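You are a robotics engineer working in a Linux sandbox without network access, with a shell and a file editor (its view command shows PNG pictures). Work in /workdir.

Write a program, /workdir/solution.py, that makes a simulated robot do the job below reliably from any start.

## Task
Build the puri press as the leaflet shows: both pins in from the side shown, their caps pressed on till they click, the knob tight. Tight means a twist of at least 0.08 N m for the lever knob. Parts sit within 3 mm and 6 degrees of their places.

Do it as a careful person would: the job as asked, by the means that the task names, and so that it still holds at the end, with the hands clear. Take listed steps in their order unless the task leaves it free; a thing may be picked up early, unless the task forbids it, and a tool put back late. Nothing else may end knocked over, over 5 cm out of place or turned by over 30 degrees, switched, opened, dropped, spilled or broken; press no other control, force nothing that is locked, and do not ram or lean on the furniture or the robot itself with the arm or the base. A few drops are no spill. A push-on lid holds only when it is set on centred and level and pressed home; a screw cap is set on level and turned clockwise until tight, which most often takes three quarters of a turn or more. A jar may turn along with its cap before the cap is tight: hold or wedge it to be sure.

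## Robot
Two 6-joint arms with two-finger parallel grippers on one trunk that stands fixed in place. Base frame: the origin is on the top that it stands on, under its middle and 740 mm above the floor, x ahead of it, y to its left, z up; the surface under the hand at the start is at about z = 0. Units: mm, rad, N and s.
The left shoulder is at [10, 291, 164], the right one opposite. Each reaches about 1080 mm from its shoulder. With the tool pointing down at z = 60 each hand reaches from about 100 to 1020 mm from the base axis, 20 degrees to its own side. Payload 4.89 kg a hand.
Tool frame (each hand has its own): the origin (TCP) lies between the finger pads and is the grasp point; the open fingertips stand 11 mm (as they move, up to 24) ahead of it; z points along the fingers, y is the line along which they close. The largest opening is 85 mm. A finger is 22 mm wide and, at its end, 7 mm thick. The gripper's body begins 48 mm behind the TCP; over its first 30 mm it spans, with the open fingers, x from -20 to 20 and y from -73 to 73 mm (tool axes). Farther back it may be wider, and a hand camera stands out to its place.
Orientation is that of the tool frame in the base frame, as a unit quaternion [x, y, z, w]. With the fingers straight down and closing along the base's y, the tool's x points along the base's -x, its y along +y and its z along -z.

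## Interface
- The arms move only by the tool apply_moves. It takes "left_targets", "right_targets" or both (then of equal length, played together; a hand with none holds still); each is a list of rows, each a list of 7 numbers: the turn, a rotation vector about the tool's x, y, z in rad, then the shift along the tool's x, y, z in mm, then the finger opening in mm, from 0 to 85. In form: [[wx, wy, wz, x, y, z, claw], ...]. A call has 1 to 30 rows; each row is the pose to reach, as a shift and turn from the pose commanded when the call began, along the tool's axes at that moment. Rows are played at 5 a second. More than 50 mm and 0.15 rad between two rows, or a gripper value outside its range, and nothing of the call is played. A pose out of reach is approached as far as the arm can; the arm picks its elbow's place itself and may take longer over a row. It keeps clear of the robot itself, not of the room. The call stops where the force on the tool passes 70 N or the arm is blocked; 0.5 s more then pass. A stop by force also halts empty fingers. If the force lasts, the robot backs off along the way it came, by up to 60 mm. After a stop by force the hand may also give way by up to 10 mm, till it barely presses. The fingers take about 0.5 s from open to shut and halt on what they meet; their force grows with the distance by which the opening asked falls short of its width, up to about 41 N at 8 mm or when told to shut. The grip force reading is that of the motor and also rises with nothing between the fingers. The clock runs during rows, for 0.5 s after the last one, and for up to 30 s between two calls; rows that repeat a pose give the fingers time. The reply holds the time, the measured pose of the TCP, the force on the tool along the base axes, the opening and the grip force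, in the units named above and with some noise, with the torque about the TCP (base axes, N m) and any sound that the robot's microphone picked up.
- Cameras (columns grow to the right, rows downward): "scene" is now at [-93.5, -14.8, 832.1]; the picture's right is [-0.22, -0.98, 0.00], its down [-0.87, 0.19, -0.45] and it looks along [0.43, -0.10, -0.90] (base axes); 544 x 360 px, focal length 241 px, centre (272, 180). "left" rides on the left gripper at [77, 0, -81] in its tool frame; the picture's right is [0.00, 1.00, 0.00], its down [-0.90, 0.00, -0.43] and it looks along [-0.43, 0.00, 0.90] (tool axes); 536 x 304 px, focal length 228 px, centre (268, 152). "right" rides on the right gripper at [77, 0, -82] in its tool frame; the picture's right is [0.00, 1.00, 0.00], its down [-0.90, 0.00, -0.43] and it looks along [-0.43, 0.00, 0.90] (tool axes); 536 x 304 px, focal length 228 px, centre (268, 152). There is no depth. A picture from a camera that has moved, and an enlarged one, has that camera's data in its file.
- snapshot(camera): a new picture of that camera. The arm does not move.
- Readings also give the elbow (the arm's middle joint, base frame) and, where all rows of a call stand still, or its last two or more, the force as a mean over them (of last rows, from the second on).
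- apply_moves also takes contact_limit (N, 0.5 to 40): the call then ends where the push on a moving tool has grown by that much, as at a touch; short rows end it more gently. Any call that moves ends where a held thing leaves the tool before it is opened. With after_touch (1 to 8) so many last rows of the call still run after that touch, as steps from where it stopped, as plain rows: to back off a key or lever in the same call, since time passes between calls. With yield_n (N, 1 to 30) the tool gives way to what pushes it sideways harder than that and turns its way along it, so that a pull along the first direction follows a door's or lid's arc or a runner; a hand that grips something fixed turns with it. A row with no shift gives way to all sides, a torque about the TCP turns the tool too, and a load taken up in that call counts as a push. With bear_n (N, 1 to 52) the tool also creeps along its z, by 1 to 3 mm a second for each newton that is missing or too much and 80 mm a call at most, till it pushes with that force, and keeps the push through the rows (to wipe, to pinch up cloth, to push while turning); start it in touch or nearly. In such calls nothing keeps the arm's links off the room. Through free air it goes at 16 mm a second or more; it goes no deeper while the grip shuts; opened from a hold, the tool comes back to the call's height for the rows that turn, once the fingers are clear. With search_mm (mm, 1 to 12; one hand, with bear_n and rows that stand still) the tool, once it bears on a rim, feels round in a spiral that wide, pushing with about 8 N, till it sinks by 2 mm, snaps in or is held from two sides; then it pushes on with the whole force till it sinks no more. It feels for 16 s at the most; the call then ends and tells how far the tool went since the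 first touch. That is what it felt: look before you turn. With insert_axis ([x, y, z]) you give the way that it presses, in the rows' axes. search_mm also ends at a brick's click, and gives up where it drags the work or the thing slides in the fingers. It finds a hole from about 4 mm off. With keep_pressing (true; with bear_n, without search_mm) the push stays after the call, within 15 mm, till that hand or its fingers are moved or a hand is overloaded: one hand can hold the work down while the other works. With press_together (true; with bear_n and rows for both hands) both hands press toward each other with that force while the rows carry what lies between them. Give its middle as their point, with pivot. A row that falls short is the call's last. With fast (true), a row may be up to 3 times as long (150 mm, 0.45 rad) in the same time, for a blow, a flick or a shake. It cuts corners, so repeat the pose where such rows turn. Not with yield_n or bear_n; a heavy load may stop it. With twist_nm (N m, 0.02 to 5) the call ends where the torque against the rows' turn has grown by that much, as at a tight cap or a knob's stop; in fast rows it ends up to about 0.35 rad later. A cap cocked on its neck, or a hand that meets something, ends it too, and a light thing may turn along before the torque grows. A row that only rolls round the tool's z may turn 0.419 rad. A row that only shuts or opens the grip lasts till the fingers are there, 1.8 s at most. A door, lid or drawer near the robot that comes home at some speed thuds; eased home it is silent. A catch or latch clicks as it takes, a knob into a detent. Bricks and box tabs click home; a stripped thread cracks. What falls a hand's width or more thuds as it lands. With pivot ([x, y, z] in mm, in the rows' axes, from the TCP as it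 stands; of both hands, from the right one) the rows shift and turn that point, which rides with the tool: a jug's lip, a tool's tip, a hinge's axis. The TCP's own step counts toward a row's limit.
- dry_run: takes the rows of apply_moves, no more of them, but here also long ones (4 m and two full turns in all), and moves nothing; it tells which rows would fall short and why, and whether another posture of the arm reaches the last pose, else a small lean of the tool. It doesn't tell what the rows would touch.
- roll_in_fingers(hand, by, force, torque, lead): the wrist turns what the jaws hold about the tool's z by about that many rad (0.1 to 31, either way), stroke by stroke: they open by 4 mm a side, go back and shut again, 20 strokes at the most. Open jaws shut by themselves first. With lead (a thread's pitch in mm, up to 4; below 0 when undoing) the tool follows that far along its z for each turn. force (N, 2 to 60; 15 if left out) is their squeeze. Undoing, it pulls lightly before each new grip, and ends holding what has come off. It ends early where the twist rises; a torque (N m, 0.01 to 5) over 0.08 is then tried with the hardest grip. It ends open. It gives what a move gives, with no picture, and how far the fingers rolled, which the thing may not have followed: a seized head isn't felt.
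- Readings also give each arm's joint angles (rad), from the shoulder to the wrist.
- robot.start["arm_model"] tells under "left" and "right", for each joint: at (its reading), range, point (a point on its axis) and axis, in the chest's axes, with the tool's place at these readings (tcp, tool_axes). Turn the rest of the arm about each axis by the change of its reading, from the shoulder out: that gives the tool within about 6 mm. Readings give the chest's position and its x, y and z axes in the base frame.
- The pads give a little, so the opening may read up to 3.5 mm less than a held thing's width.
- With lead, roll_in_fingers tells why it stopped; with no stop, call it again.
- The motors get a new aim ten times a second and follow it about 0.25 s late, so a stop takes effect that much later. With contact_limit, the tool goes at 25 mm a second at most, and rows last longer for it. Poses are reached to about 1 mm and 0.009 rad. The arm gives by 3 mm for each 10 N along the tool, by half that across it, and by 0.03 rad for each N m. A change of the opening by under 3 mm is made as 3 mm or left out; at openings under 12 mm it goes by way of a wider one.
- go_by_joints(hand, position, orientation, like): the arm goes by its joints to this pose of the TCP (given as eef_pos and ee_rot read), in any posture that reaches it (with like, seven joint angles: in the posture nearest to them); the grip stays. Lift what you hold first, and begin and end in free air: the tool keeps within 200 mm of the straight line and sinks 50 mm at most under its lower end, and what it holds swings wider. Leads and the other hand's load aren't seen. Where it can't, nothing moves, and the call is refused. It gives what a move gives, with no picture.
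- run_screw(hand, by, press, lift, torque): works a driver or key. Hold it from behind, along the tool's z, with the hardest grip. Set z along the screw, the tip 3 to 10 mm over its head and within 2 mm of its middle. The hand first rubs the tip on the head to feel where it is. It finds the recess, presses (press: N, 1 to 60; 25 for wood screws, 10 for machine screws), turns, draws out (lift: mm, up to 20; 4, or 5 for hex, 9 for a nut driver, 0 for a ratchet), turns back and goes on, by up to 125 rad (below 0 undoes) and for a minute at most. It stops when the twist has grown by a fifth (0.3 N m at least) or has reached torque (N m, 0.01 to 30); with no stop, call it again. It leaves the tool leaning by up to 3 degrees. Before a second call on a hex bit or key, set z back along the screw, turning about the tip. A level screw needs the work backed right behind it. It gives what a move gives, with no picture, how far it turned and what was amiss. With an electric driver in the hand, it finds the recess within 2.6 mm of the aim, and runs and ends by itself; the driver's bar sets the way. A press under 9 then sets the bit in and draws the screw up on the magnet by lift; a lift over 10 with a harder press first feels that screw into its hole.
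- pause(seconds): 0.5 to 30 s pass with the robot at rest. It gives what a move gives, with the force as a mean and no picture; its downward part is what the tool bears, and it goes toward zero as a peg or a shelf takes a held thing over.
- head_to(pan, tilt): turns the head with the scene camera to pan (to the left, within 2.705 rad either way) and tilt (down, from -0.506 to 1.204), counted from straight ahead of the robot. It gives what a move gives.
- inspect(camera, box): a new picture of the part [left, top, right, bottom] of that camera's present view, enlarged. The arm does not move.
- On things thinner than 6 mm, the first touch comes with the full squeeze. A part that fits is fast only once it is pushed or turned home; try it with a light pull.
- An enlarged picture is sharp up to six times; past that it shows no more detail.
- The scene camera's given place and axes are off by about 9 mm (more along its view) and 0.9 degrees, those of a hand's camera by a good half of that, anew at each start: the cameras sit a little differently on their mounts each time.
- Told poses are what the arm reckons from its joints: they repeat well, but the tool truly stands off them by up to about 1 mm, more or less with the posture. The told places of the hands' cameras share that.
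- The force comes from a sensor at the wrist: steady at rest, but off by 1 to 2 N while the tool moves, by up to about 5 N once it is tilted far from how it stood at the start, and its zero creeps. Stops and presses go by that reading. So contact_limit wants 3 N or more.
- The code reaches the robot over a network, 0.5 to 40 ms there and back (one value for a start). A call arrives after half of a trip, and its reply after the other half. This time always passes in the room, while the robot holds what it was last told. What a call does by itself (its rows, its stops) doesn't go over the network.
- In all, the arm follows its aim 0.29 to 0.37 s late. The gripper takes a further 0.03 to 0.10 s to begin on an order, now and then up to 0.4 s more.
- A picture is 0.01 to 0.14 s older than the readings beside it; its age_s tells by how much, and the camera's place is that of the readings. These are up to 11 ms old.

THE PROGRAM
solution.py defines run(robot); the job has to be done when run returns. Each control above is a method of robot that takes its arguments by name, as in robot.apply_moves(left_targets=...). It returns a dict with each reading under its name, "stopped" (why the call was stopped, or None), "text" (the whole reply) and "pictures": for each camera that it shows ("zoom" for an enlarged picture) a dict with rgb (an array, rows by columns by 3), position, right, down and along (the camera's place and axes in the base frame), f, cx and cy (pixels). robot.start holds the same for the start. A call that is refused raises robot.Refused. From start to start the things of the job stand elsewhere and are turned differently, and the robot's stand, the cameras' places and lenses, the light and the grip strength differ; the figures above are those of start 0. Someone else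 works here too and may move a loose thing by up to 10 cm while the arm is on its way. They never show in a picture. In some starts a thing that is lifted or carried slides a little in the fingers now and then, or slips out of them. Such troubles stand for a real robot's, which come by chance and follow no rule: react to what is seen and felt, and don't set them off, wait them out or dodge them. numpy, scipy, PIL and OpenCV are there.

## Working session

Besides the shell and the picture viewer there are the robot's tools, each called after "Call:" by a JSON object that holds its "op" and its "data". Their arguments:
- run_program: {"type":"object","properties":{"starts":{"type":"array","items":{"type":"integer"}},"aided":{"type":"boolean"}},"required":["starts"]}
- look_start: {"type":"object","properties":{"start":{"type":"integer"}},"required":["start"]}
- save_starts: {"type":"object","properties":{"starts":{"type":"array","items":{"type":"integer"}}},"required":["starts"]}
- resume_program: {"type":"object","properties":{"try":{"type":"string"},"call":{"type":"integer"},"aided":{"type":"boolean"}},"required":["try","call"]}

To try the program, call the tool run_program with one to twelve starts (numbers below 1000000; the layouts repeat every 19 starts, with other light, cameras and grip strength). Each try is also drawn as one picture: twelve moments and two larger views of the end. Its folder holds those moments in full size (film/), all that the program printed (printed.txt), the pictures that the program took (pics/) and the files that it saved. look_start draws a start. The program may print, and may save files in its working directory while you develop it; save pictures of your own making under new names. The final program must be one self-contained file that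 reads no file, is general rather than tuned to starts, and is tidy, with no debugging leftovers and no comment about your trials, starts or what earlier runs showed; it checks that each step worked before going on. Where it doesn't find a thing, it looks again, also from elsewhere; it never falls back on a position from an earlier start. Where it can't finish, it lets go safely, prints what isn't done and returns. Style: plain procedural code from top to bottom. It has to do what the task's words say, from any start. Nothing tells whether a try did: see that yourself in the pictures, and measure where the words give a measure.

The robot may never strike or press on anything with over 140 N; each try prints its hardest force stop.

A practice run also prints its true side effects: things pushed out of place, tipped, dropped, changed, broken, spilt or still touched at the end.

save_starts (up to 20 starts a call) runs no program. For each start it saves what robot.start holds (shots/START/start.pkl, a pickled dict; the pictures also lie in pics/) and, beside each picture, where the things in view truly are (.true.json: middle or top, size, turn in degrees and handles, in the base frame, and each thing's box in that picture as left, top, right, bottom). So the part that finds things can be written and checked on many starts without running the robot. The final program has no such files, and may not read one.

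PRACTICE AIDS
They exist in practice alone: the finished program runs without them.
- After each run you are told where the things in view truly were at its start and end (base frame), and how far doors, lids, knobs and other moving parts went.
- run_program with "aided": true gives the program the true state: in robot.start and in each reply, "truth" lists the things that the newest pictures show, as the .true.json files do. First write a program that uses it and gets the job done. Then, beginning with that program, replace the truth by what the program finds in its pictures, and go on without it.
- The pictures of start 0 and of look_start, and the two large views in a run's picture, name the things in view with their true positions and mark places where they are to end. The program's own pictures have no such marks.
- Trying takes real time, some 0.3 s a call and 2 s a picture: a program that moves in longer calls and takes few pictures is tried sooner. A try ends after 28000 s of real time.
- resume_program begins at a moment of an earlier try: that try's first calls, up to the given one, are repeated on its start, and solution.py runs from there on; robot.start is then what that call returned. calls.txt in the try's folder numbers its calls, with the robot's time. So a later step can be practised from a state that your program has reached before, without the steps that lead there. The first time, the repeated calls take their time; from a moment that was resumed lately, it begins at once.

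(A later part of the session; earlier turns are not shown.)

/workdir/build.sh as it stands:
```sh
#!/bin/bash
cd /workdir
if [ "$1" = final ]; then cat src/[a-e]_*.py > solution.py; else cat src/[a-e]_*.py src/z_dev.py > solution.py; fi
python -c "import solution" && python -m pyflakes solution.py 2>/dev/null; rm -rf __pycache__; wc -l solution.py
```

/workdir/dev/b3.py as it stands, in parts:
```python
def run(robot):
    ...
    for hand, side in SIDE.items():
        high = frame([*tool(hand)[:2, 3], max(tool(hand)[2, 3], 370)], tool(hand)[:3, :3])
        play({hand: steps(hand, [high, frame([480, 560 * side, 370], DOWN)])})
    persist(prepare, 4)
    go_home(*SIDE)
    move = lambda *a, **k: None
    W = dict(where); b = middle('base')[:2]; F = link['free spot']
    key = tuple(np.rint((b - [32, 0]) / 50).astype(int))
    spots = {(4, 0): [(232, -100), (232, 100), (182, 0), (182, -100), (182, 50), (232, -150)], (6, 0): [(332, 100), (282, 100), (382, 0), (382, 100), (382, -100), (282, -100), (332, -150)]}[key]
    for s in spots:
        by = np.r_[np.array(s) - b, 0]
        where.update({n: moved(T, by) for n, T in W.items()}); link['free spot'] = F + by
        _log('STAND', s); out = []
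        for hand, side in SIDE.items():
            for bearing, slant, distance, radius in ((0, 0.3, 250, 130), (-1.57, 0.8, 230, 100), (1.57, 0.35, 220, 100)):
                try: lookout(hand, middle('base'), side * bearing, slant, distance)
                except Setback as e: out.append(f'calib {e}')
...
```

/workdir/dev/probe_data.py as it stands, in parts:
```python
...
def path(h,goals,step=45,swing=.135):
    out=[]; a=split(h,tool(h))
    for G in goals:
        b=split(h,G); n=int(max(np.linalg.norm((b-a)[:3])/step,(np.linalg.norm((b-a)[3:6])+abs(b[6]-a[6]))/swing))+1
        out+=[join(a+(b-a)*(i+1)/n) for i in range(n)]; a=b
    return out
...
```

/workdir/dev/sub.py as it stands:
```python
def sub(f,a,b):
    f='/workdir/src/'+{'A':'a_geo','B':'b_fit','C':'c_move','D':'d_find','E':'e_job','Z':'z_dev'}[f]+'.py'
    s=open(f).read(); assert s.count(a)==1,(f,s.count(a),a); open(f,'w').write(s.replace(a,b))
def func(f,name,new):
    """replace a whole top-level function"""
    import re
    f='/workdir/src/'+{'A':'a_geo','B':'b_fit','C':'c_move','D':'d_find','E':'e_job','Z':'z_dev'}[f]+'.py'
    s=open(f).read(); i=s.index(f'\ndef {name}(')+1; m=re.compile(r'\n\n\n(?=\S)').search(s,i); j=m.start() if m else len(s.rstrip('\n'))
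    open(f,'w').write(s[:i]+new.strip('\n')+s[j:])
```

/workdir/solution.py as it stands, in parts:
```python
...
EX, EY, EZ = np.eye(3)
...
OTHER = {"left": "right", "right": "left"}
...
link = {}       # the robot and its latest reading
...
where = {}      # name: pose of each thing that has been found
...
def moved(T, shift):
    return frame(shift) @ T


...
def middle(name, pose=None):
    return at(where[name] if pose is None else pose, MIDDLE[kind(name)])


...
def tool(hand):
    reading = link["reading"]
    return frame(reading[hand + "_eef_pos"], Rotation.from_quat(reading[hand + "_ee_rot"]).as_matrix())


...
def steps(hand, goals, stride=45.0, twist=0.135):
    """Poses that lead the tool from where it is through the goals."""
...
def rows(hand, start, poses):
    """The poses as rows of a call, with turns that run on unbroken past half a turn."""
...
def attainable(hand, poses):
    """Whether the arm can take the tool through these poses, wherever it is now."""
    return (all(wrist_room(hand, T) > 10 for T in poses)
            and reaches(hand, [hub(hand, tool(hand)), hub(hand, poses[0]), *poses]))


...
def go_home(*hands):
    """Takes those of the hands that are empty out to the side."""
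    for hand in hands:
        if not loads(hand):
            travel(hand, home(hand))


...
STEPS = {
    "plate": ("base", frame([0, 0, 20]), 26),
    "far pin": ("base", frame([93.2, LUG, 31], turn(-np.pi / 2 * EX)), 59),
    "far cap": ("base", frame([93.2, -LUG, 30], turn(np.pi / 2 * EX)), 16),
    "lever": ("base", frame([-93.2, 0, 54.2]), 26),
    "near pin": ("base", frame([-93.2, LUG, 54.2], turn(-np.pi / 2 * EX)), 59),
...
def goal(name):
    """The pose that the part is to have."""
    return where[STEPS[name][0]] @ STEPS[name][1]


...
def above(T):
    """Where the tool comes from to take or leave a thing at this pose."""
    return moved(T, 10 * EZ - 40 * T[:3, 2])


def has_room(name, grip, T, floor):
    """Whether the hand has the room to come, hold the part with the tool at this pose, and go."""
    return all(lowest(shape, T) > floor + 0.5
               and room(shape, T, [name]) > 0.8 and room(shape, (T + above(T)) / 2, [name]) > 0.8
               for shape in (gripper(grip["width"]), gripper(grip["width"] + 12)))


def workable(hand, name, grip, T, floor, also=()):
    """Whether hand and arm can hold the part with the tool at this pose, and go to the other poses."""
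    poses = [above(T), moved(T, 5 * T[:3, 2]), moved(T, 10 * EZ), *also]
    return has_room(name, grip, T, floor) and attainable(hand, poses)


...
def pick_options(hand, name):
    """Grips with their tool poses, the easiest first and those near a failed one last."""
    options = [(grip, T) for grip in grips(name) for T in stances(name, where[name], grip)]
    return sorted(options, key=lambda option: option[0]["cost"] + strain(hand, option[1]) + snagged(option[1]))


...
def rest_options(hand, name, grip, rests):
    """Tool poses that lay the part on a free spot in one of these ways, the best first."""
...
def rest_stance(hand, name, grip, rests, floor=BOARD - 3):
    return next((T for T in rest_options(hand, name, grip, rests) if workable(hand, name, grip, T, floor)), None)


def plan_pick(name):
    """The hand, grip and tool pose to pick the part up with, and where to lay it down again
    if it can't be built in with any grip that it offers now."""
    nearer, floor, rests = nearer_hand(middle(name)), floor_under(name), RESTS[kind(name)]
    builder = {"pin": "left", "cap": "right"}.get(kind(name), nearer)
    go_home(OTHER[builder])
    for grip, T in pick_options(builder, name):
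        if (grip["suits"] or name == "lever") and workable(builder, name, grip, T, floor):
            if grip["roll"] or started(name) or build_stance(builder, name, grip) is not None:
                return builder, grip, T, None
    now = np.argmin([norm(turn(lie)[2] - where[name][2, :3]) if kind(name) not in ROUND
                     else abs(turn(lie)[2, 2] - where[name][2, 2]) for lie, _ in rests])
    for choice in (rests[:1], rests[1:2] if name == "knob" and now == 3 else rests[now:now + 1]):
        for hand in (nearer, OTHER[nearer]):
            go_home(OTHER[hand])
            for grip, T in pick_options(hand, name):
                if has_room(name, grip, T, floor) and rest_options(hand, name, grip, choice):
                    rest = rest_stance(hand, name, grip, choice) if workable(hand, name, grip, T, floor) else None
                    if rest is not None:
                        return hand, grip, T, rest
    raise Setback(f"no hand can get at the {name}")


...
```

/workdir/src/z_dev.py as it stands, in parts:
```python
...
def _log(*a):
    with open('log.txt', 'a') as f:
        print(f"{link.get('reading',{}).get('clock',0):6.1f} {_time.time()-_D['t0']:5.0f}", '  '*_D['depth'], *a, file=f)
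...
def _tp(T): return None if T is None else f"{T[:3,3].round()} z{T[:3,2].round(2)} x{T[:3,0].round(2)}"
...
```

Call:
{"op": "run_program", "data": {"starts": [2043,2050], "aided": true}}

```text
start 2043: the program ran to its end; ended at 335 s after 2896 calls; force stops 0; side effects: none; picture: runs/037_start2043/film.png
truly, at the start (base frame, mm): press plate middle [269.0, 195.0, 25.0], turned -90.0 degrees; press lever middle [243.0, -155.0, 33.0], turned -90.0 degrees; hinge pin middle [137.0, 243.0, 26.0], turned -85.0 degrees; hinge pin middle [137.0, 139.0, 26.0], turned -85.0 degrees; lever knob middle [308.0, -266.0, 28.0], turned 91.0 degrees; puri press leaflet middle [496.0, 44.0, 133.0], turned -90.0 degrees; red chutney pot middle [428.0, 471.0, 26.0], turned -90.0 degrees
truly, at the end (base frame, mm): press plate middle [269.0, 195.0, 25.0], turned -90.0 degrees; press lever middle [243.0, -155.0, 33.0], turned -90.0 degrees; hinge pin middle [137.0, 243.0, 26.0], turned -85.0 degrees; hinge pin middle [137.0, 139.0, 26.0], turned -85.0 degrees; lever knob middle [308.0, -266.0, 28.0], turned 91.0 degrees; pin cap middle [149.0, -233.0, 28.0], turned 0.0 degrees; pin cap middle [209.0, -233.0, 28.0], turned 0.0 degrees; red chutney pot middle [428.0, 471.0, 26.0], turned -90.0 degrees; egg pakoda middle [344.0, 471.0, 25.0], turned -60.0 degrees; platter middle [350.0, 510.0, 6.0], turned -90.0 degrees
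(232, -100) ['plate:l', 'far pin:l', 'far cap:r RELAY', 'lever:r', 'near pin:l', 'near cap: !! no hand can get at the near cap', 'knob:r'] 685
(232, 100) ['plate:l', 'far pin:l', 'far cap:r', 'lever:r', 'near pin: !! no hand can get at the near pin', 'near cap:r', 'knob:r'] 1051
(182, 0) ['plate:l', 'far pin:l', 'far cap:r', 'lever:r', 'near pin:l', 'near cap:r RELAY', 'knob:r'] 1156
(182, -100) ['plate:l', 'far pin:l', 'far cap:r RELAY', 'lever:r', 'near pin:l', 'near cap: !! no hand can get at the near cap', 'knob:r RELAY'] 1997
(182, 50) ['plate:l', 'far pin:l', 'far cap:r', 'lever:r', 'near pin:l RELAY', 'near cap:r', 'knob:r'] 2171
(232, -150) ['plate:l', 'far pin:l', 'far cap:r', 'lever:r', 'near pin:l', 'near cap: !! no hand can get at the near cap', 'knob:r'] 2865

start 2050: the program ran to its end; ended at 152 s after 688 calls; force stops 0; side effects: none; picture: runs/037_start2050/film.png
truly, at the start (base frame, mm): press plate middle [369.0, 195.0, 25.0], turned -90.0 degrees; press lever middle [343.0, -155.0, 33.0], turned -90.0 degrees; hinge pin middle [237.0, 243.0, 26.0], turned -85.0 degrees; hinge pin middle [237.0, 139.0, 26.0], turned -85.0 degrees; lever knob middle [341.0, -275.0, 28.0], turned -95.0 degrees; puri press leaflet middle [610.0, -3.0, 133.0], turned -92.0 degrees; red chutney pot middle [528.0, 471.0, 26.0], turned -90.0 degrees; press base middle [332.0, 0.0, 45.0], turned -90.0 degrees; egg pakoda middle [444.0, 471.0, 25.0], turned -60.0 degrees; small bamboo board middle [340.0, 0.0, 13.0], turned -90.0 degrees; egg pakoda middle [368.0, 471.0, 25.0], turned 160.0 degrees; platter middle [450.0, 510.0, 6.0], turned -90.0 degrees; green chutney pot middle [528.0, 549.0, 26.0], turned -90.0 degrees
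truly, at the end (base frame, mm): press plate middle [369.0, 195.0, 25.0], turned -90.0 degrees; press lever middle [343.0, -155.0, 33.0], turned -90.0 degrees; hinge pin middle [237.0, 243.0, 26.0], turned -85.0 degrees; hinge pin middle [237.0, 139.0, 26.0], turned -85.0 degrees; lever knob middle [341.0, -275.0, 28.0], turned -95.0 degrees; pin cap middle [249.0, -233.0, 28.0], turned 0.0 degrees; pin cap middle [309.0, -233.0, 28.0], turned 0.0 degrees; green chutney pot middle [528.0, 549.0, 26.0], turned -90.0 degrees; egg pakoda middle [444.0, 549.0, 25.0], turned -130.0 degrees; red chutney pot middle [528.0, 471.0, 26.0], turned -90.0 degrees; egg pakoda middle [444.0, 471.0, 25.0], turned -60.0 degrees; platter middle [450.0, 510.0, 6.0], turned -90.0 degrees; egg pakoda middle [368.0, 471.0, 25.0], turned 160.0 degrees
(332, 100) ['plate:l', 'far pin:l', 'far cap:r', 'lever:r', 'near pin:l', 'near cap:r', 'knob:r'] 102
(282, 100) ['plate:l', 'far pin:l RELAY', 'far cap:r', 'lever:r', 'near pin:l', 'near cap:r', 'knob:r'] 264
(382, 0) ['plate:l', 'far pin:l', 'far cap:r', 'lever:r', 'near pin:l', 'near cap:r', 'knob:r'] 329
(382, 100) ['plate:l', 'far pin:l', 'far cap:r', 'lever:r', 'near pin:l', 'near cap:r', 'knob:r'] 399
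(382, -100) ['plate:l', 'far pin:l', 'far cap:r', 'lever:r', 'near pin:l', 'near cap:r', 'knob:r'] 465
(282, -100) ['plate:l', 'far pin:l', 'far cap:r RELAY', 'lever:r', 'near pin:l', 'near cap:r', 'knob:r RELAY'] 587
(332, -150) ['plate:l', 'far pin:l', 'far cap:r', 'lever:r', 'near pin:l', 'near cap:r', 'knob:r'] 658
```

```bash
cd /workdir && python - <<'E'
s=open('dev/b3.py').read()
i=s.index("    spots = {")
s=s[:i]+'''    spots = {(4, 0): [((232, -100), ('far cap', 'near cap')), ((232, 100), ('near pin',))], (6, 0): [((282, -100), ('far cap', 'knob')), ((282, 100), ('far pin',))]}[key]
    global reaches
    def reaches(hand, goals):
        for stride, twist in ((45, 0.135), (70, 0.25), (120, 0.4), (500, 1.0)):
            poses = steps(hand, goals, stride, twist)
            if len(poses) <= 30:
                break
        try:
            reply = link["robot"].dry_run(**{hand + "_targets": rows(hand, tool(hand), poses)})
        except link["robot"].Refused as e:
            _log('refused', e); return False
        bad = [f'{k}: {v}' for k, v in reply.items() if "fall short" in k]
        _log(hand, _tp(goals[min(3, len(goals) - 1)]), len(poses), bad[0][:330] if bad else 'OK')
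        return not bad
    for s, names in spots:
        by = np.r_[np.array(s) - b, 0]
        where.update({n: moved(T, by) for n, T in W.items()}); link['free spot'] = F + by
        for name in STEPS:
            if name in names:
                _log('STAND', s, name, middle(name))
                try: plan_pick(name)
                except Setback as e: pass
            where[name] = goal(name)
'''
open('dev/b4.py','w').write(s)
E
cat src/[a-e]_*.py src/z_dev.py dev/b4.py > solution.py; python -c "import solution"
```

```text
(no output)
```

Call:
{"op": "run_program", "data": {"starts": [2043,2050], "aided": true}}

```text
start 2043: the program ran to its end; ended at 129 s after 402 calls; force stops 0; side effects: none; picture: runs/038_start2043/film.png
truly, at the start (base frame, mm): press plate middle [269.0, 195.0, 25.0], turned -90.0 degrees; press lever middle [243.0, -155.0, 33.0], turned -90.0 degrees; hinge pin middle [137.0, 243.0, 26.0], turned -85.0 degrees; hinge pin middle [137.0, 139.0, 26.0], turned -85.0 degrees; lever knob middle [308.0, -266.0, 28.0], turned 91.0 degrees; puri press leaflet middle [496.0, 44.0, 133.0], turned -90.0 degrees; red chutney pot middle [428.0, 471.0, 26.0], turned -90.0 degrees
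truly, at the end (base frame, mm): press plate middle [269.0, 195.0, 25.0], turned -90.0 degrees; press lever middle [243.0, -155.0, 33.0], turned -90.0 degrees; hinge pin middle [137.0, 243.0, 26.0], turned -85.0 degrees; hinge pin middle [137.0, 139.0, 26.0], turned -85.0 degrees; lever knob middle [308.0, -266.0, 28.0], turned 91.0 degrees; pin cap middle [149.0, -233.0, 28.0], turned 0.0 degrees; pin cap middle [209.0, -233.0, 28.0], turned 0.0 degrees; red chutney pot middle [428.0, 471.0, 26.0], turned -90.0 degrees; egg pakoda middle [344.0, 471.0, 25.0], turned -60.0 degrees; platter middle [350.0, 510.0, 6.0], turned -90.0 degrees

start 2050: the program ran to its end; ended at 102 s after 133 calls; force stops 0; side effects: none; picture: runs/038_start2050/film.png
truly, at the start (base frame, mm): press plate middle [369.0, 195.0, 25.0], turned -90.0 degrees; press lever middle [343.0, -155.0, 33.0], turned -90.0 degrees; hinge pin middle [237.0, 243.0, 26.0], turned -85.0 degrees; hinge pin middle [237.0, 139.0, 26.0], turned -85.0 degrees; lever knob middle [341.0, -275.0, 28.0], turned -95.0 degrees; puri press leaflet middle [610.0, -3.0, 133.0], turned -92.0 degrees; red chutney pot middle [528.0, 471.0, 26.0], turned -90.0 degrees; press base middle [332.0, 0.0, 45.0], turned -90.0 degrees; egg pakoda middle [444.0, 471.0, 25.0], turned -60.0 degrees; small bamboo board middle [340.0, 0.0, 13.0], turned -90.0 degrees; egg pakoda middle [368.0, 471.0, 25.0], turned 160.0 degrees; platter middle [450.0, 510.0, 6.0], turned -90.0 degrees; green chutney pot middle [528.0, 549.0, 26.0], turned -90.0 degrees
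truly, at the end (base frame, mm): press plate middle [369.0, 195.0, 25.0], turned -90.0 degrees; press lever middle [343.0, -155.0, 33.0], turned -90.0 degrees; hinge pin middle [237.0, 243.0, 26.0], turned -85.0 degrees; hinge pin middle [237.0, 139.0, 26.0], turned -85.0 degrees; lever knob middle [341.0, -275.0, 28.0], turned -95.0 degrees; pin cap middle [249.0, -233.0, 28.0], turned 0.0 degrees; pin cap middle [309.0, -233.0, 28.0], turned 0.0 degrees; green chutney pot middle [528.0, 549.0, 26.0], turned -90.0 degrees; egg pakoda middle [444.0, 549.0, 25.0], turned -130.0 degrees; red chutney pot middle [528.0, 471.0, 26.0], turned -90.0 degrees; egg pakoda middle [444.0, 471.0, 25.0], turned -60.0 degrees; platter middle [450.0, 510.0, 6.0], turned -90.0 degrees; egg pakoda middle [368.0, 471.0, 25.0], turned 160.0 degrees
```

```bash
cd /workdir && ./build.sh; awk '/STAND/,0' runs/038_start2050/log.txt | sed -e 's/  */ /g' -e 's/rows that would fall short//' | cut -c1-260 | awk '/STAND/{n=0} n++<14' ; echo; awk '/STAND/,0' runs/038_start2043/log.txt | sed -e 's/  */ /g' -e 's/rows that would fall short//' | cut -c1-260 | awk '/STAND/{n=0} n++<16'
```

```text
1639 solution.py
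 67.8 136 STAND (282, -100) far cap [ 259.15 -332.98 25.67]
 67.8 151 right [ 259. -338. 38.] z[-0. 0.01 -1. ] x[ 0. -1. -0.01] 28 right hand would fall short: row 27, 28 (row 27: the arm would meet the robot's body; short by 23.0 mm and 0.0 rad; no clear posture reaches the last pose from here; it does with the tool t
 67.8 152 right [ 259. -341. 38.] z[-0. 0.2 -0.98] x[ 0. -0.98 -0.2 ] 19 right hand would fall short: row 17, 18, 19 (row 17: the arm would meet the robot's body; short by 45.0 mm and 0.175 rad; no clear posture reaches the last pose from here; it does with th
 67.8 152 right [ 263. -338. 38.] z[-0.31 0. -0.95] x[ 0. -1. -0.01] 29 OK
 67.8 153 right [ 375. -134. 54.] z[ 0. 0. -1.] x[-0. -1. -0.] 21 OK
 67.8 153 <plan_pick right [ 265. -338. 43.] z[-0.31 0. -0.95] x[ 0. -1. -0.01] rest None dry 22
 67.8 153 STAND (282, -100) knob [ 291.09 -375.88 28.92]
 67.8 153 right [ 291. -375. 40.] z[ 0.03 -0.03 -1. ] x[-0.59 0.81 -0.04] 28 right hand would fall short: row 27 (row 27: the arm would meet the robot's body; short by 12.0 mm and 0.0 rad; another posture of the arm reaches the last pose)
 67.8 153 right [ 291. -375. 40.] z[ 0.03 -0.03 -1. ] x[-0.81 0.58 -0.04] 26 right hand would fall short: row 25 (row 25: the arm would meet the robot's body; short by 12.0 mm and 0.0 rad; another posture of the arm reaches the last pose)
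 67.8 153 right [ 291. -375. 40.] z[ 0.03 -0.03 -1. ] x[-0.95 0.3 -0.03] 24 right hand would fall short: row 23 (row 23: the arm would meet the robot's body; short by 12.0 mm and 0.0 rad; another posture of the arm reaches the last pose)
 67.8 154 right [ 291. -375. 40.] z[ 0.03 -0.03 -1. ] x[-0.31 0.95 -0.04] 19 right hand would fall short: row 18 (row 18: the arm would meet the robot's body; short by 12.0 mm and 0.0 rad; another posture of the arm reaches the last pose)
 67.8 154 right [ 291. -375. 40.] z[ 0.03 -0.03 -1. ] x[-1. -0.01 -0.03] 21 right hand would fall short: row 20 (row 20: the arm would meet the robot's body; short by 12.0 mm and 0.0 rad; another posture of the arm reaches the last pose)
 67.8 154 right [ 291. -375. 40.] z[ 0.03 -0.03 -1. ] x[-0.95 -0.31 -0.01] 21 right hand would fall short: row 20 (row 20: the arm would meet the robot's body; short by 12.0 mm and 0.0 rad; another posture of the arm reaches the last pose)
 67.8 154 right [ 291. -375. 40.] z[ 0.03 -0.03 -1. ] x[-0. 1. -0.03] 20 right hand would fall short: row 19 (row 19: the arm would meet the robot's body; short by 12.0 mm and 0.0 rad; another posture of the arm reaches the last pose)
 67.8 155 right [ 291. -375. 40.] z[ 0.03 -0.03 -1. ] x[-0.81 -0.59 0. ] 23 right hand would fall short: row 22 (row 22: the arm would meet the robot's body; short by 12.0 mm and 0.0 rad; another posture of the arm reaches the last pose)
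 67.8 155 right [ 291. -375. 40.] z[ 0.03 -0.03 -1. ] x[-0.58 -0.81 0.01] 25 right hand would fall short: row 24 (row 24: the arm would meet the robot's body; short by 12.0 mm and 0.0 rad; another posture of the arm reaches the last pose)
 67.8 155 right [ 291. -375. 40.] z[ 0.03 -0.03 -1. ] x[ 0.3 0.95 -0.03] 21 right hand would fall short: row 20 (row 20: the arm would meet the robot's body; short by 12.0 mm and 0.0 rad; another posture of the arm reaches the last pose)
 67.8 155 right [ 291. -375. 40.] z[ 0.03 -0.03 -1. ] x[-0.3 -0.95 0.03] 28 right hand would fall short: row 27 (row 27: the arm would meet the robot's body; short by 12.0 mm and 0.0 rad; another posture of the arm reaches the last pose)
 67.8 156 right [ 291. -375. 40.] z[ 0.03 -0.03 -1. ] x[ 0.59 -0.81 0.04] 21 right hand would fall short: row 20 (row 20: the arm would meet the robot's body; short by 12.0 mm and 0.0 rad; another posture of the arm reaches the last pose)
 67.8 156 right [ 291. -375. 40.] z[ 0.03 -0.03 -1. ] x[ 0. -1. 0.03] 30 right hand would fall short: row 29 (row 29: the arm would meet the robot's body; short by 12.0 mm and 0.0 rad; another posture of the arm reaches the last pose)
 67.8 161 STAND (282, 100) far pin [186.62 346.86 26.97]
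 67.8 162 left [186. 375. 40.] z[-0. 0.01 -1. ] x[-0.01 1. 0.01] 22 left hand would fall short: row 19, 20, 21, 22 (row 19: the arm would meet the robot's body; short by 38.0 mm and 0.192 rad; no clear posture reaches the last pose from here)
 67.8 162 left [186. 372. 40.] z[-0. 0.21 -0.98] x[-0.01 0.98 0.21] 19 left hand would fall short: row 17, 18, 19 (row 17: the arm would meet the robot's body; short by 44.0 mm and 0.122 rad; no clear posture reaches the last pose from here)
 67.8 164 left [186. 377. 40.] z[ 0. -0.18 -0.98] x[-0.01 0.98 -0.18] 22 left hand would fall short: row 6, 7, 8, 9, 10, 11, 12, 13, 14, 15, 16, 17, 18, 19, 20, 21, 22 (row 6: joint 6 at its end (1 is at the shoulder); short by 22.0 mm and 0.192 rad; no clear 
 67.8 165 left [186. 370. 39.] z[-0. 0.4 -0.92] x[-0.01 0.92 0.4 ] 30 left hand would fall short: row 28, 29, 30 (row 28: the arm would meet the robot's body; short by 22.0 mm and 0.0 rad; no clear posture reaches the last pose from here)
 67.8 165 left [186. 375. 40.] z[-0. 0.01 -1. ] x[ 0.01 -1. -0.01] 19 left hand would fall short: row 16, 17, 18, 19 (row 16: the arm would meet the robot's body; short by 38.0 mm and 0.192 rad; no clear posture reaches the last pose from here)
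 67.8 166 left [186. 377. 40.] z[ 0. -0.18 -0.98] x[ 0.01 -0.98 0.18] 20 left hand would fall short: row 15, 16, 17, 18, 19, 20 (row 15: the arm would meet the robot's body; short by 10.0 mm and 0.07 rad; no clear posture reaches the last pose from here)
 67.8 166 left [186. 372. 40.] z[-0. 0.21 -0.98] x[ 0.01 -0.98 -0.21] 21 left hand would fall short: row 19, 20, 21 (row 19: the arm would meet the robot's body; short by 44.0 mm and 0.122 rad; no clear posture reaches the last pose from here)
 67.8 167 left [186. 370. 39.] z[-0. 0.4 -0.92] x[ 0.01 -0.92 -0.4 ] 23 left hand would fall short: row 22, 23 (row 22: the arm would meet the robot's body; short by 49.0 mm and 0.0 rad; no clear posture reaches the last pose from here)
 67.8 167 left [190. 375. 40.] z[-0.31 0.01 -0.95] x[-0.01 1. 0.01] 19 left hand would fall short: row 17, 18, 19 (row 17: the arm would meet the robot's body; short by 39.0 mm and 0.105 rad; no clear posture reaches the last pose from here; it does with the t
 67.8 167 left [182. 375. 40.] z[ 0.31 0.02 -0.95] x[-0.01 1. 0.01] 21 left hand would fall short: row 17, 18, 19, 20, 21 (row 17: the arm would meet the robot's body; short by 10.0 mm and 0.035 rad; no clear posture reaches the last pose from here)
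 67.8 168 left [190. 372. 39.] z[-0.31 0.2 -0.93] x[0.05 0.98 0.2 ] 19 left hand would fall short: row 18 (row 18: the arm would meet the robot's body; short by 14.0 mm and 0.0 rad; no clear posture reaches the last pose from here; it does with the tool turned
 67.8 168 left [182. 372. 39.] z[ 0.3 0.21 -0.93] x[-0.07 0.98 0.2 ] 20 left hand would fall short: row 17, 18, 19, 20 (row 17: the arm would meet the robot's body; short by 9.0 mm and 0.035 rad; no clear posture reaches the last pose from here)
 67.8 169 left [190. 377. 39.] z[-0.3 -0.19 -0.94] x[-0.07 0.98 -0.17] 20 left hand would fall short: row 17, 18, 19, 20 (row 17: the arm would meet the robot's body; short by 13.0 mm and 0.052 rad; no clear posture reaches the last pose from here; it does wit

 70.1 141 STAND (232, -100) far cap [ 209.17 -333.18 27.51]
 70.1 157 right [ 214. -333. 40.] z[ 0.01 -0. -1. ] x[ 1. -0.02 0.01] 26 right hand would fall short: row 24, 25, 26 (row 24: the arm would meet the robot's body; short by 23.0 mm and 0.087 rad; no clear posture reaches the last pose from here; it does with th
 70.1 158 right [ 217. -333. 40.] z[-0.18 0. -0.98] x[ 0.98 -0.02 -0.18] 27 right hand would fall short: row 26 (row 26: the arm would meet the robot's body; short by 3.0 mm and 0.0 rad; another posture of the arm reaches the last pose)
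 70.1 159 right [ 214. -337. 40.] z[ 0.02 0.31 -0.95] x[ 1. -0.02 0.01] 26 right hand would fall short: row 23, 24, 25, 26 (row 23: the arm would meet the robot's body; short by 35.0 mm and 0.192 rad; no clear posture reaches the last pose from here; it does w
 70.1 159 right [ 214. -329. 40.] z[ 0.01 -0.31 -0.95] x[ 1. -0.02 0.01] 22 right hand would fall short: row 21 (row 21: the arm would meet the robot's body; short by 16.0 mm and 0.0 rad; no clear posture reaches the last pose from here; it does with the tool 
 70.1 159 right [ 216. -337. 40.] z[-0.18 0.31 -0.94] x[ 0.98 0.04 -0.17] 27 right hand would fall short: row 25, 26, 27 (row 25: the arm would meet the robot's body; short by 33.0 mm and 0.122 rad; no clear posture reaches the last pose from here; it does wit
 70.1 160 right [ 217. -329. 40.] z[-0.19 -0.3 -0.94] x[ 0.98 -0.08 -0.17] 22 OK
 70.1 160 right [ 325. -137. 54.] z[ 0. 0.2 -0.98] x[-0. -0.98 -0.2 ] 22 OK
 70.1 160 <plan_pick right [ 218. -328. 44.] z[-0.19 -0.3 -0.94] x[ 0.98 -0.08 -0.17] rest None dry 22
 70.1 160 STAND (232, -100) near cap [ 149.49 -333.38 26.77]
 70.1 160 right [ 150. -338. 40.] z[ 0. -0.01 -1. ] x[ 0.01 -1. 0.01] 21 right hand would fall short: row 18, 19, 20, 21 (row 18: the arm would meet the robot's body; short by 42.0 mm and 0.209 rad; no clear posture reaches the last pose from here)
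 70.1 161 right [ 150. -341. 39.] z[-0. 0.18 -0.98] x[ 0.01 -0.98 -0.18] 23 right hand would fall short: row 19, 20, 21, 22, 23 (row 19: the arm would meet the robot's body; short by 40.0 mm and 0.192 rad; no clear posture reaches the last pose from here)
 70.1 161 right [ 146. -338. 39.] z[ 0.31 -0.01 -0.95] x[ 0.01 -1. 0.01] 29 right hand would fall short: row 24, 25, 26, 27, 28, 29 (row 24: the arm would meet the robot's body; short by 25.0 mm and 0.035 rad; no clear posture reaches the last pose from here)
 70.1 162 right [ 154. -338. 39.] z[-0.31 -0.01 -0.95] x[ 0.01 -1. 0.01] 30 right hand would fall short: row 26, 27, 28, 29, 30 (row 26: the arm would meet the robot's body; short by 24.0 mm and 0.052 rad; no clear posture reaches the last pose from here)
 70.1 162 right [ 146. -341. 39.] z[ 0.3 0.19 -0.94] x[ 0.07 -0.98 -0.17] 29 right hand would fall short: row 23, 24, 25, 26, 27, 28, 29 (row 23: the arm would meet the robot's body; short by 27.0 mm and 0.017 rad; no clear posture reaches the last pose from h
 70.1 162 right [ 153. -341. 39.] z[-0.3 0.18 -0.94] x[-0.05 -0.98 -0.17] 20 right hand would fall short: row 17, 18, 19, 20 (row 17: the arm would meet the robot's body; short by 33.0 mm and 0.105 rad; no clear posture reaches the last pose from here)
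 70.1 163 right [ 150. -338. 40.] z[ 0. -0.01 -1. ] x[ 0.01 -1. 0.01] 21 right hand would fall short: row 18, 19, 20, 21 (row 18: the arm would meet the robot's body; short by 42.0 mm and 0.209 rad; no clear posture reaches the last pose from here)
 70.1 163 right [ 150. -336. 39.] z[ 0. -0.21 -0.98] x[ 0.01 -0.98 0.21] 28 right hand would fall short: row 24, 25, 26, 27, 28 (row 24: the arm would meet the robot's body; short by 11.0 mm and 0.017 rad; no clear posture reaches the last pose from here)
 70.1 164 right [ 150. -341. 39.] z[-0. 0.18 -0.98] x[ 0.01 -0.98 -0.18] 23 right hand would fall short: row 19, 20, 21, 22, 23 (row 19: the arm would meet the robot's body; short by 40.0 mm and 0.192 rad; no clear posture reaches the last pose from here)
 70.1 164 right [ 149. -333. 39.] z[ 0. -0.39 -0.92] x[ 0.01 -0.92 0.39] 28 right hand would fall short: row 25, 26, 27, 28 (row 25: the arm would meet the robot's body; short by 5.0 mm and 0.0 rad; no clear posture reaches the last pose from here)
 70.1 165 right [ 149. -333. 42.] z[ 0. -0.01 -1. ] x[-1. -0.01 -0. ] 24 right hand would fall short: row 19, 20, 21, 22, 23, 24 (row 19: the arm would meet the robot's body; short by 27.0 mm and 0.122 rad; no clear posture reaches the last pose from here)
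 70.1 165 right [ 150. -343. 39.] z[-0. 0.37 -0.93] x[ 0.01 -0.93 -0.37] 23 right hand would fall short: row 18, 19, 20, 21, 22, 23 (row 18: joint 6 at its end (1 is at the shoulder); short by 43.0 mm and 0.349 rad; no clear posture reaches the last pose from 
 70.1 166 right [ 150. -338. 40.] z[ 0. -0.01 -1. ] x[-0.01 1. -0.01] 19 right hand would fall short: row 16, 17, 18, 19 (row 16: the arm would meet the robot's body; short by 42.0 mm and 0.209 rad; no clear posture reaches the last pose from here)
 70.1 166 right [ 150. -341. 39.] z[-0. 0.18 -0.98] x[-0.01 0.98 0.18] 19 right hand would fall short: row 15, 16, 17, 18, 19 (row 15: the arm would meet the robot's body; short by 37.0 mm and 0.209 rad; no clear posture reaches the last pose from here)
 70.1 167 right [ 145. -333. 41.] z[ 0.31 -0.01 -0.95] x[-0.95 -0.01 -0.31] 26 right hand would fall short: row 21, 22, 23, 24, 25, 26 (row 21: the arm would meet the robot's body; short by 38.0 mm and 0.052 rad; no clear posture reaches the last pose from her
 70.1 204 STAND (232, 100) near pin [137.72 347.71 24.55]
 70.1 205 left [138. 376. 38.] z[-0. 0. -1.] x[-0. 1. 0.] 23 left hand would fall short: row 19, 20, 21, 22, 23 (row 19: the arm would meet the robot's body; short by 25.0 mm and 0.122 rad; no clear posture reaches the last pose from here)
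 70.1 205 left [138. 373. 37.] z[-0. 0.2 -0.98] x[-0. 0.98 0.2 ] 21 left hand would fall short: row 18, 19, 20, 21 (row 18: the arm would meet the robot's body; short by 31.0 mm and 0.122 rad; no clear posture reaches the last pose from here)
 70.1 206 left [138. 378. 37.] z[ 0. -0.19 -0.98] x[-0. 0.98 -0.19] 22 left hand would fall short: row 16, 17, 18, 19, 20, 21, 22 (row 16: joint 6 at its end (1 is at the shoulder); short by 23.0 mm and 0.192 rad; no clear posture reaches the last pose from he
 70.1 206 left [138. 371. 37.] z[-0. 0.39 -0.92] x[-0. 0.92 0.39] 29 left hand would fall short: row 26, 27, 28, 29 (row 26: the arm would meet the robot's body; short by 46.0 mm and 0.052 rad; no clear posture reaches the last pose from here)
 70.1 206 left [138. 376. 38.] z[-0. 0. -1.] x[ 0. -1. -0.] 19 left hand would fall short: row 15, 16, 17, 18, 19 (row 15: the arm would meet the robot's body; short by 25.0 mm and 0.122 rad; no clear posture reaches the last pose from here)
 70.1 207 left [138. 378. 37.] z[ 0. -0.19 -0.98] x[ 0. -0.98 0.19] 20 left hand would fall short: row 15, 16, 17, 18, 19, 20 (row 15: the arm would meet the robot's body; short by 34.0 mm and 0.227 rad; no clear posture reaches the last pose from here)
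 70.1 207 left [138. 373. 37.] z[-0. 0.2 -0.98] x[ 0. -0.98 -0.2 ] 20 left hand would fall short: row 17, 18, 19, 20 (row 17: the arm would meet the robot's body; short by 30.0 mm and 0.122 rad; no clear posture reaches the last pose from here)
 70.1 208 left [138. 371. 37.] z[-0. 0.39 -0.92] x[ 0. -0.92 -0.39] 23 left hand would fall short: row 21, 22, 23 (row 21: the arm would meet the robot's body; short by 46.0 mm and 0.052 rad; no clear posture reaches the last pose from here)
 70.1 208 left [134. 376. 37.] z[ 0.31 0. -0.95] x[-0. 1. 0.] 28 left hand would fall short: row 22, 23, 24, 25, 26, 27, 28 (row 22: the arm would meet the robot's body; short by 25.0 mm and 0.017 rad; no clear posture reaches the last pose from here)
 70.1 208 left [142. 376. 37.] z[-0.31 0. -0.95] x[-0. 1. 0.] 20 left hand would fall short: row 17, 18, 19, 20 (row 17: the arm would meet the robot's body; short by 23.0 mm and 0.07 rad; no clear posture reaches the last pose from here)
 70.1 209 left [142. 376. 37.] z[-0.31 0. -0.95] x[ 0. -1. -0.] 20 left hand would fall short: row 17, 18, 19, 20 (row 17: the arm would meet the robot's body; short by 23.0 mm and 0.07 rad; no clear posture reaches the last pose from here)
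 70.1 209 left [134. 376. 37.] z[ 0.31 0. -0.95] x[ 0. -1. -0.] 24 left hand would fall short: row 20, 21, 22, 23, 24 (row 20: the arm would meet the robot's body; short by 34.0 mm and 0.017 rad; no clear posture reaches the last pose from here)
 70.1 210 left [138. 376. 38.] z[-0. 0. -1.] x[-0. 1. 0.] 23 left hand would fall short: row 19, 20, 21, 22, 23 (row 19: the arm would meet the robot's body; short by 25.0 mm and 0.122 rad; no clear posture reaches the last pose from here)
 70.1 210 left [138. 373. 37.] z[-0. 0.2 -0.98] x[-0. 0.98 0.2 ] 21 left hand would fall short: row 18, 19, 20, 21 (row 18: the arm would meet the robot's body; short by 31.0 mm and 0.122 rad; no clear posture reaches the last pose from here)
 70.1 210 left [138. 378. 37.] z[ 0. -0.19 -0.98] x[-0. 0.98 -0.19] 22 left hand would fall short: row 16, 17, 18, 19, 20, 21, 22 (row 16: joint 6 at its end (1 is at the shoulder); short by 23.0 mm and 0.192 rad; no clear posture reaches the last pose from he
```

```bash
cd /workdir && awk '/STAND.*near cap/,/STAND.*near pin/' runs/038_start2043/log.txt | grep -E '^ *[0-9.]+ +[0-9]+ +left' | sed -e 's/  */ /g' -e 's/left hand would fall short//' | cut -c1-330 | awk 'NR%4==1' | head -20; echo; awk '/STAND.*near pin/,0' runs/038_start2043/log.txt | grep -E '^ *[0-9.]+ +[0-9]+ +right' | sed -e 's/  */ /g' -e 's/right hand would fall short//' | cut -c1-330 | awk 'NR%4==1' | head; awk '/STAND.*near cap/,/STAND.*near pin/' runs/038_start2043/log.txt | grep -c right;  awk '/STAND.*near cap/,/STAND.*near pin/' runs/038_start2043/log.txt | grep right | grep -o 'short by [0-9.]*' | sort -k3 -n | uniq -c | head -8; tail -3 runs/038_start2043/log.txt | cut -c1-200
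```

```text
 70.1 238 right [138. 376. 38.] z[-0. 0. -1.] x[-0. 1. 0.] 21 : row 17, 18, 19, 20, 21 (row 17: the arm would meet the other arm; short by 4.0 mm and 0.0 rad; no clear posture reaches the last pose from here)
 70.1 240 right [138. 371. 37.] z[-0. 0.39 -0.92] x[-0. 0.92 0.39] 22 : row 19, 20, 21, 22 (row 19: the arm would meet the other arm; short by 41.0 mm and 0.087 rad; no clear posture reaches the last pose from here)
 70.1 242 right [138. 373. 37.] z[-0. 0.2 -0.98] x[ 0. -0.98 -0.2 ] 20 : row 16, 17, 18, 19, 20 (row 16: the arm would meet the other arm; short by 51.0 mm and 0.105 rad; no clear posture reaches the last pose from here)
 70.1 244 right [138. 369. 35.] z[-0. 0.56 -0.83] x[-0. 0.83 0.56] 23 : row 19, 20, 21, 22, 23 (row 19: joint 6 at its end (1 is at the shoulder); short by 108.0 mm and 0.227 rad; no clear posture reaches the last pose from here)
 70.1 246 right [138. 342. 39.] z[-0. 0.39 -0.92] x[-0. 0.92 0.39] 22 : row 19, 20, 21, 22 (row 19: the arm would meet the other arm; short by 28.0 mm and 0.052 rad; no clear posture reaches the last pose from here)
 70.1 249 right [142. 376. 37.] z[-0.31 0. -0.95] x[-0. 1. 0.] 21 : row 18, 19, 20, 21 (row 18: the arm would meet the other arm; short by 77.0 mm and 0.105 rad; no clear posture reaches the last pose from here)
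 70.1 251 right [138. 340. 37.] z[-0. 0.56 -0.83] x[-0. 0.83 0.56] 23 : row 20, 21, 22, 23 (row 20: the arm would meet the other arm; short by 5.0 mm and 0.017 rad; no clear posture reaches the last pose from here)
 70.1 253 right [138. 385. 34.] z[ 0. -0.7 -0.71] x[-0. 0.71 -0.7 ] 22 : row 18, 19, 20, 21, 22 (row 18: the arm would meet the other arm; short by 105.0 mm and 0.07 rad; no clear posture reaches the last pose from here)
 70.1 256 right [133. 348. 39.] z[ 0.31 0. -0.95] x[-0. 1. 0.] 20 : row 17, 18, 19, 20 (row 17: the arm would meet the other arm; short by 113.0 mm and 0.122 rad; no clear posture reaches the last pose from here)
 70.1 258 right [133. 351. 39.] z[ 0.3 -0.19 -0.93] x[ 0.06 0.98 -0.18] 20 : row 16, 17, 18, 19, 20 (row 16: the arm would meet the other arm; short by 19.0 mm and 0.017 rad; no clear posture reaches the last pose from here)
90
      2 short by 4.0
      3 short by 5.0
      1 short by 7.0
      2 short by 10.0
      2 short by 11.0
      3 short by 12.0
      2 short by 13.0
      1 short by 14.0
  70.1   334  right [142. 342.  38.] z[-0.29  0.39 -0.88] x[-0.12 -0.92 -0.37] 21 right hand would fall short: row 18, 19, 20, 21 (row 18: the arm would meet the other arm; short by 58.0 mm and 0.122 
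  70.1   335  right [138. 361.  33.] z[ 0.   -0.83 -0.56] x[ 0.   -0.56  0.83] 21 right hand would fall short: row 15, 16, 17, 18, 19, 20, 21 (row 15: the arm would meet the other arm; short by 61.0 m
  70.1   335  !! plan_pick no hand can get at the near pin
```

```bash
cd /workdir && awk '/STAND.*near cap/,/STAND.*near pin/' runs/038_start2043/log.txt | sed -e 's/  */ /g' -e 's/right hand would fall short//' | grep -E 'OK|plan_pick|short by ([0-9]|1[0-2])\.' | cut -c1-330; awk '/STAND.*near pin/,0' runs/038_start2043/log.txt | sed -e 's/  */ /g' -e 's/hand would fall short//' | grep -E 'OK|plan_pick|short by [0-7]\.' | cut -c1-330 | head -30
```

```text
 70.1 163 right [ 150. -336. 39.] z[ 0. -0.21 -0.98] x[ 0.01 -0.98 0.21] 28 : row 24, 25, 26, 27, 28 (row 24: the arm would meet the robot's body; short by 11.0 mm and 0.017 rad; no clear posture reaches the last pose from here)
 70.1 164 right [ 149. -333. 39.] z[ 0. -0.39 -0.92] x[ 0.01 -0.92 0.39] 28 : row 25, 26, 27, 28 (row 25: the arm would meet the robot's body; short by 5.0 mm and 0.0 rad; no clear posture reaches the last pose from here)
 70.1 168 right [ 149. -331. 37.] z[ 0. -0.57 -0.82] x[ 0.01 -0.82 0.57] 28 : row 26, 27, 28 (row 26: the arm would meet the robot's body; short by 10.0 mm and 0.0 rad; no clear posture reaches the last pose from here; it does with the tool turned by [0.0, 0.436, -0.297] rad about the base axes)
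 70.1 169 right [ 150. -343. 39.] z[-0. 0.37 -0.93] x[-0.01 0.93 0.37] 20 : row 14, 15, 16, 17, 18, 19, 20 (row 14: the arm would meet the robot's body; short by 12.0 mm and 0.087 rad; no clear posture reaches the last pose from here)
 70.1 170 right [ 149. -333. 42.] z[ 0. -0.21 -0.98] x[ 0.01 -0.98 0.21] 28 : row 24, 25, 26, 27, 28 (row 24: the arm would meet the robot's body; short by 10.0 mm and 0.017 rad; no clear posture reaches the last pose from here)
 70.1 171 right [ 149. -333. 39.] z[ 0. -0.39 -0.92] x[-0.01 0.92 -0.39] 24 : row 22, 23, 24 (row 22: the arm would meet the robot's body; short by 5.0 mm and 0.0 rad; no clear posture reaches the last pose from here)
 70.1 178 right [ 149. -327. 42.] z[ 0. -0.21 -0.98] x[ 0.01 -0.98 0.21] 28 : row 24, 25, 26, 27, 28 (row 24: the arm would meet the robot's body; short by 5.0 mm and 0.0 rad; no clear posture reaches the last pose from here)
 70.1 179 right [ 158. -333. 39.] z[-0.59 -0.02 -0.81] x[-0.81 0. 0.59] 28 : row 26, 27, 28 (row 26: the arm would meet the robot's body; short by 11.0 mm and 0.0 rad; no clear posture reaches the last pose from here; it does with the tool turned by [-0.209, 0.0, 0.157] rad about the base axes)
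 70.1 183 right [ 154. -338. 39.] z[-0.31 -0.01 -0.95] x[-0.01 1. -0.01] 22 : row 19, 20, 21, 22 (row 19: the arm would meet the robot's body; short by 4.0 mm and 0.0 rad; no clear posture reaches the last pose from here)
 70.1 186 right [ 150. -342. 42.] z[-0. 0.37 -0.93] x[-0.01 0.93 0.37] 20 : row 14, 15, 16, 17, 18, 19, 20 (row 14: the arm would meet the robot's body; short by 12.0 mm and 0.087 rad; no clear posture reaches the last pose from here)
 70.1 187 right [ 150. -336. 41.] z[-0. 0.37 -0.93] x[ 0.01 -0.93 -0.37] 23 : row 17, 18, 19, 20, 21, 22, 23 (row 17: joint 6 at its end (1 is at the shoulder); short by 4.0 mm and 0.052 rad; no clear posture reaches the last pose from here)
 70.1 192 right [ 145. -333. 42.] z[ 0.3 -0.2 -0.93] x[-0.05 -0.98 0.2 ] 28 : row 24, 25, 26, 27, 28 (row 24: the arm would meet the robot's body; short by 12.0 mm and 0.0 rad; no clear posture reaches the last pose from here)
 70.1 202 right [ 145. -327. 41.] z[ 0.3 -0.2 -0.93] x[-0.05 -0.98 0.2 ] 27 : row 23, 24, 25, 26, 27 (row 23: the arm would meet the robot's body; short by 7.0 mm and 0.0 rad; no clear posture reaches the last pose from here)
 70.1 204 right [ 162. -333. 36.] z[-0.81 -0.01 -0.59] x[-0.59 0.01 0.81] 19 OK
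 70.1 204 right [279. 74. 36.] z[ 0. 0. -1.] x[-1. 0. -0.] 20 OK
 70.1 204 <plan_pick right [ 166. -333. 38.] z[-0.81 -0.01 -0.59] x[-0.59 0.01 0.81] rest [279. 74. 41.] z[ 0. 0. -1.] x[-1. 0. -0.] dry 22
 70.1 213 left [138. 351. 40.] z[ 0. -0.19 -0.98] x[-0. 0.98 -0.19] 23 left : row 18, 19, 20, 21, 22, 23 (row 18: the arm would meet the robot's body; short by 7.0 mm and 0.035 rad; no clear posture reaches the last pose from here)
 70.1 216 left [138. 381. 37.] z[ 0. -0.38 -0.93] x[ 0. -0.93 0.38] 21 left : row 13, 14, 15, 16, 17, 18, 19, 20, 21 (row 13: the arm would meet the robot's body; short by 6.0 mm and 0.035 rad; no clear posture reaches the last pose from here)
 70.1 219 left [138. 345. 40.] z[-0. 0.2 -0.98] x[ 0. -0.98 -0.2 ] 22 left : row 19, 20, 21, 22 (row 19: the arm would meet the robot's body; short by 7.0 mm and 0.017 rad; no clear posture reaches the last pose from here)
 70.1 220 left [138. 354. 39.] z[ 0. -0.38 -0.93] x[ 0. -0.93 0.38] 21 left : row 14, 15, 16, 17, 18, 19, 20, 21 (row 14: the arm would meet the robot's body; short by 5.0 mm and 0.035 rad; no clear posture reaches the last pose from here)
 70.1 224 left [133. 345. 39.] z[ 0.3 0.2 -0.93] x[-0.06 0.98 0.19] 18 left : row 15, 16, 17, 18 (row 15: the arm would meet the robot's body; short by 7.0 mm and 0.017 rad; no clear posture reaches the last pose from here)
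 70.1 233 left [133. 351. 39.] z[ 0.3 -0.19 -0.93] x[-0.06 -0.98 0.18] 27 left : row 22, 23, 24, 25, 26, 27 (row 22: the arm would meet the robot's body; short by 5.0 mm and 0.017 rad; no clear posture reaches the last pose from here)
 70.1 233 left [133. 345. 39.] z[ 0.3 0.2 -0.93] x[ 0.06 -0.98 -0.19] 22 left : row 19, 20, 21, 22 (row 19: the arm would meet the robot's body; short by 7.0 mm and 0.017 rad; no clear posture reaches the last pose from here)
 70.1 235 left [138. 335. 33.] z[-0. 0.83 -0.55] x[-0. 0.55 0.83] 30 left : row 28, 29, 30 (row 28: the arm would meet the robot's body; short by 5.0 mm and 0.0 rad; no clear posture reaches the last pose from here; it does with the tool turned by [0.0, 0.297, 0.436] rad about the base axes)
 70.1 235 left [133. 354. 38.] z[ 0.29 -0.38 -0.88] x[-0.12 -0.93 0.36] 28 left : row 16, 17, 18, 19, 20, 21, 22, 23, 24, 25, 26, 27, 28 (row 16: the arm would meet the robot's body; short by 3.0 mm and 0.035 rad; no clear posture reaches the last pose from here)
 70.1 238 right [138. 376. 38.] z[-0. 0. -1.] x[-0. 1. 0.] 21 right : row 17, 18, 19, 20, 21 (row 17: the arm would meet the other arm; short by 4.0 mm and 0.0 rad; no clear posture reaches the last pose from here)
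 70.1 251 right [138. 340. 37.] z[-0. 0.56 -0.83] x[-0. 0.83 0.56] 23 right : row 20, 21, 22, 23 (row 20: the arm would meet the other arm; short by 5.0 mm and 0.017 rad; no clear posture reaches the last pose from here)
 70.1 264 right [133. 348. 39.] z[ 0.31 0. -0.95] x[ 0. -1. -0.] 20 right : row 15, 16, 17, 18, 19, 20 (row 15: the arm would meet the other arm; short by 5.0 mm and 0.017 rad; no clear posture reaches the last pose from here)
 70.1 276 left [138. 351. 40.] z[ 0. -0.19 -0.98] x[-0. 0.98 -0.19] 23 left : row 18, 19, 20, 21, 22, 23 (row 18: the arm would meet the robot's body; short by 7.0 mm and 0.035 rad; no clear posture reaches the last pose from here)
 70.1 279 left [138. 381. 37.] z[ 0. -0.38 -0.93] x[ 0. -0.93 0.38] 21 left : row 13, 14, 15, 16, 17, 18, 19, 20, 21 (row 13: the arm would meet the robot's body; short by 6.0 mm and 0.035 rad; no clear posture reaches the last pose from here)
 70.1 283 left [138. 345. 40.] z[-0. 0.2 -0.98] x[ 0. -0.98 -0.2 ] 22 left : row 19, 20, 21, 22 (row 19: the arm would meet the robot's body; short by 7.0 mm and 0.017 rad; no clear posture reaches the last pose from here)
 70.1 285 left [138. 354. 39.] z[ 0. -0.38 -0.93] x[ 0. -0.93 0.38] 21 left : row 14, 15, 16, 17, 18, 19, 20, 21 (row 14: the arm would meet the robot's body; short by 5.0 mm and 0.035 rad; no clear posture reaches the last pose from here)
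 70.1 289 left [133. 345. 39.] z[ 0.3 0.2 -0.93] x[-0.06 0.98 0.19] 18 left : row 15, 16, 17, 18 (row 15: the arm would meet the robot's body; short by 7.0 mm and 0.017 rad; no clear posture reaches the last pose from here)
 70.1 299 left [133. 351. 39.] z[ 0.3 -0.19 -0.93] x[-0.06 -0.98 0.18] 27 left : row 22, 23, 24, 25, 26, 27 (row 22: the arm would meet the robot's body; short by 5.0 mm and 0.017 rad; no clear posture reaches the last pose from here)
 70.1 299 left [133. 345. 39.] z[ 0.3 0.2 -0.93] x[ 0.06 -0.98 -0.19] 22 left : row 19, 20, 21, 22 (row 19: the arm would meet the robot's body; short by 7.0 mm and 0.017 rad; no clear posture reaches the last pose from here)
 70.1 300 left [138. 335. 33.] z[-0. 0.83 -0.55] x[-0. 0.55 0.83] 30 left : row 28, 29, 30 (row 28: the arm would meet the robot's body; short by 5.0 mm and 0.0 rad; no clear posture reaches the last pose from here; it does with the tool turned by [0.0, 0.297, 0.436] rad about the base axes)
 70.1 301 left [133. 354. 38.] z[ 0.29 -0.38 -0.88] x[-0.12 -0.93 0.36] 28 left : row 16, 17, 18, 19, 20, 21, 22, 23, 24, 25, 26, 27, 28 (row 16: the arm would meet the robot's body; short by 3.0 mm and 0.035 rad; no clear posture reaches the last pose from here)
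 70.1 304 right [138. 376. 38.] z[-0. 0. -1.] x[-0. 1. 0.] 21 right : row 17, 18, 19, 20, 21 (row 17: the arm would meet the other arm; short by 4.0 mm and 0.0 rad; no clear posture reaches the last pose from here)
 70.1 316 right [138. 340. 37.] z[-0. 0.56 -0.83] x[-0. 0.83 0.56] 23 right : row 20, 21, 22, 23 (row 20: the arm would meet the other arm; short by 5.0 mm and 0.017 rad; no clear posture reaches the last pose from here)
 70.1 328 right [133. 348. 39.] z[ 0.31 0. -0.95] x[ 0. -1. -0.] 20 right : row 15, 16, 17, 18, 19, 20 (row 15: the arm would meet the other arm; short by 5.0 mm and 0.017 rad; no clear posture reaches the last pose from here)
 70.1 335 !! plan_pick no hand can get at the near pin
```

```bash
cd /workdir && python - <<'E'
import sys; sys.path.insert(0,'dev')
from sub import *
func('E','workable','''
def workable(hand, name, grip, T, floor, also=(), spare=5):
    """Whether hand and arm can hold the part with the tool at this pose, with some reach to spare,
    and go to the other poses."""
    poses = [above(T), moved(T, spare * T[:3, 2]), moved(T, 10 * EZ), *also]
    return has_room(name, grip, T, floor) and attainable(hand, poses)
''')
sub('E','''        for hand in (nearer, OTHER[nearer]):
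            go_home(OTHER[hand])
            for grip, T in pick_options(hand, name):
                if has_room(name, grip, T, floor) and rest_options(hand, name, grip, choice):
                    rest = rest_stance(hand, name, grip, choice) if workable(hand, name, grip, T, floor) else None
                    if rest is not None:
                        return hand, grip, T, rest
''','''        for hand, spare in ((nearer, 5), (OTHER[nearer], 5), (nearer, 0)):
            go_home(OTHER[hand])
            for grip, T in pick_options(hand, name):
                if has_room(name, grip, T, floor) and rest_options(hand, name, grip, choice):
                    if workable(hand, name, grip, T, floor, spare=spare):
                        rest = rest_stance(hand, name, grip, choice)
                        if rest is not None:
                            return hand, grip, T, rest
''')
s=open('dev/b4.py').read()
i=s.index("    spots = {"); j=s.index("\n",i)
s=s[:i]+"    spots = [((232, -100), ('near cap',)), ((232, 100), ('near pin',)), ((232, 90), ('near pin',))]"+s[j:]
open('dev/b4.py','w').write(s)
E
cat src/[a-e]_*.py src/z_dev.py dev/b4.py > solution.py; python -c "import solution"
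```

```text
(no output)
```

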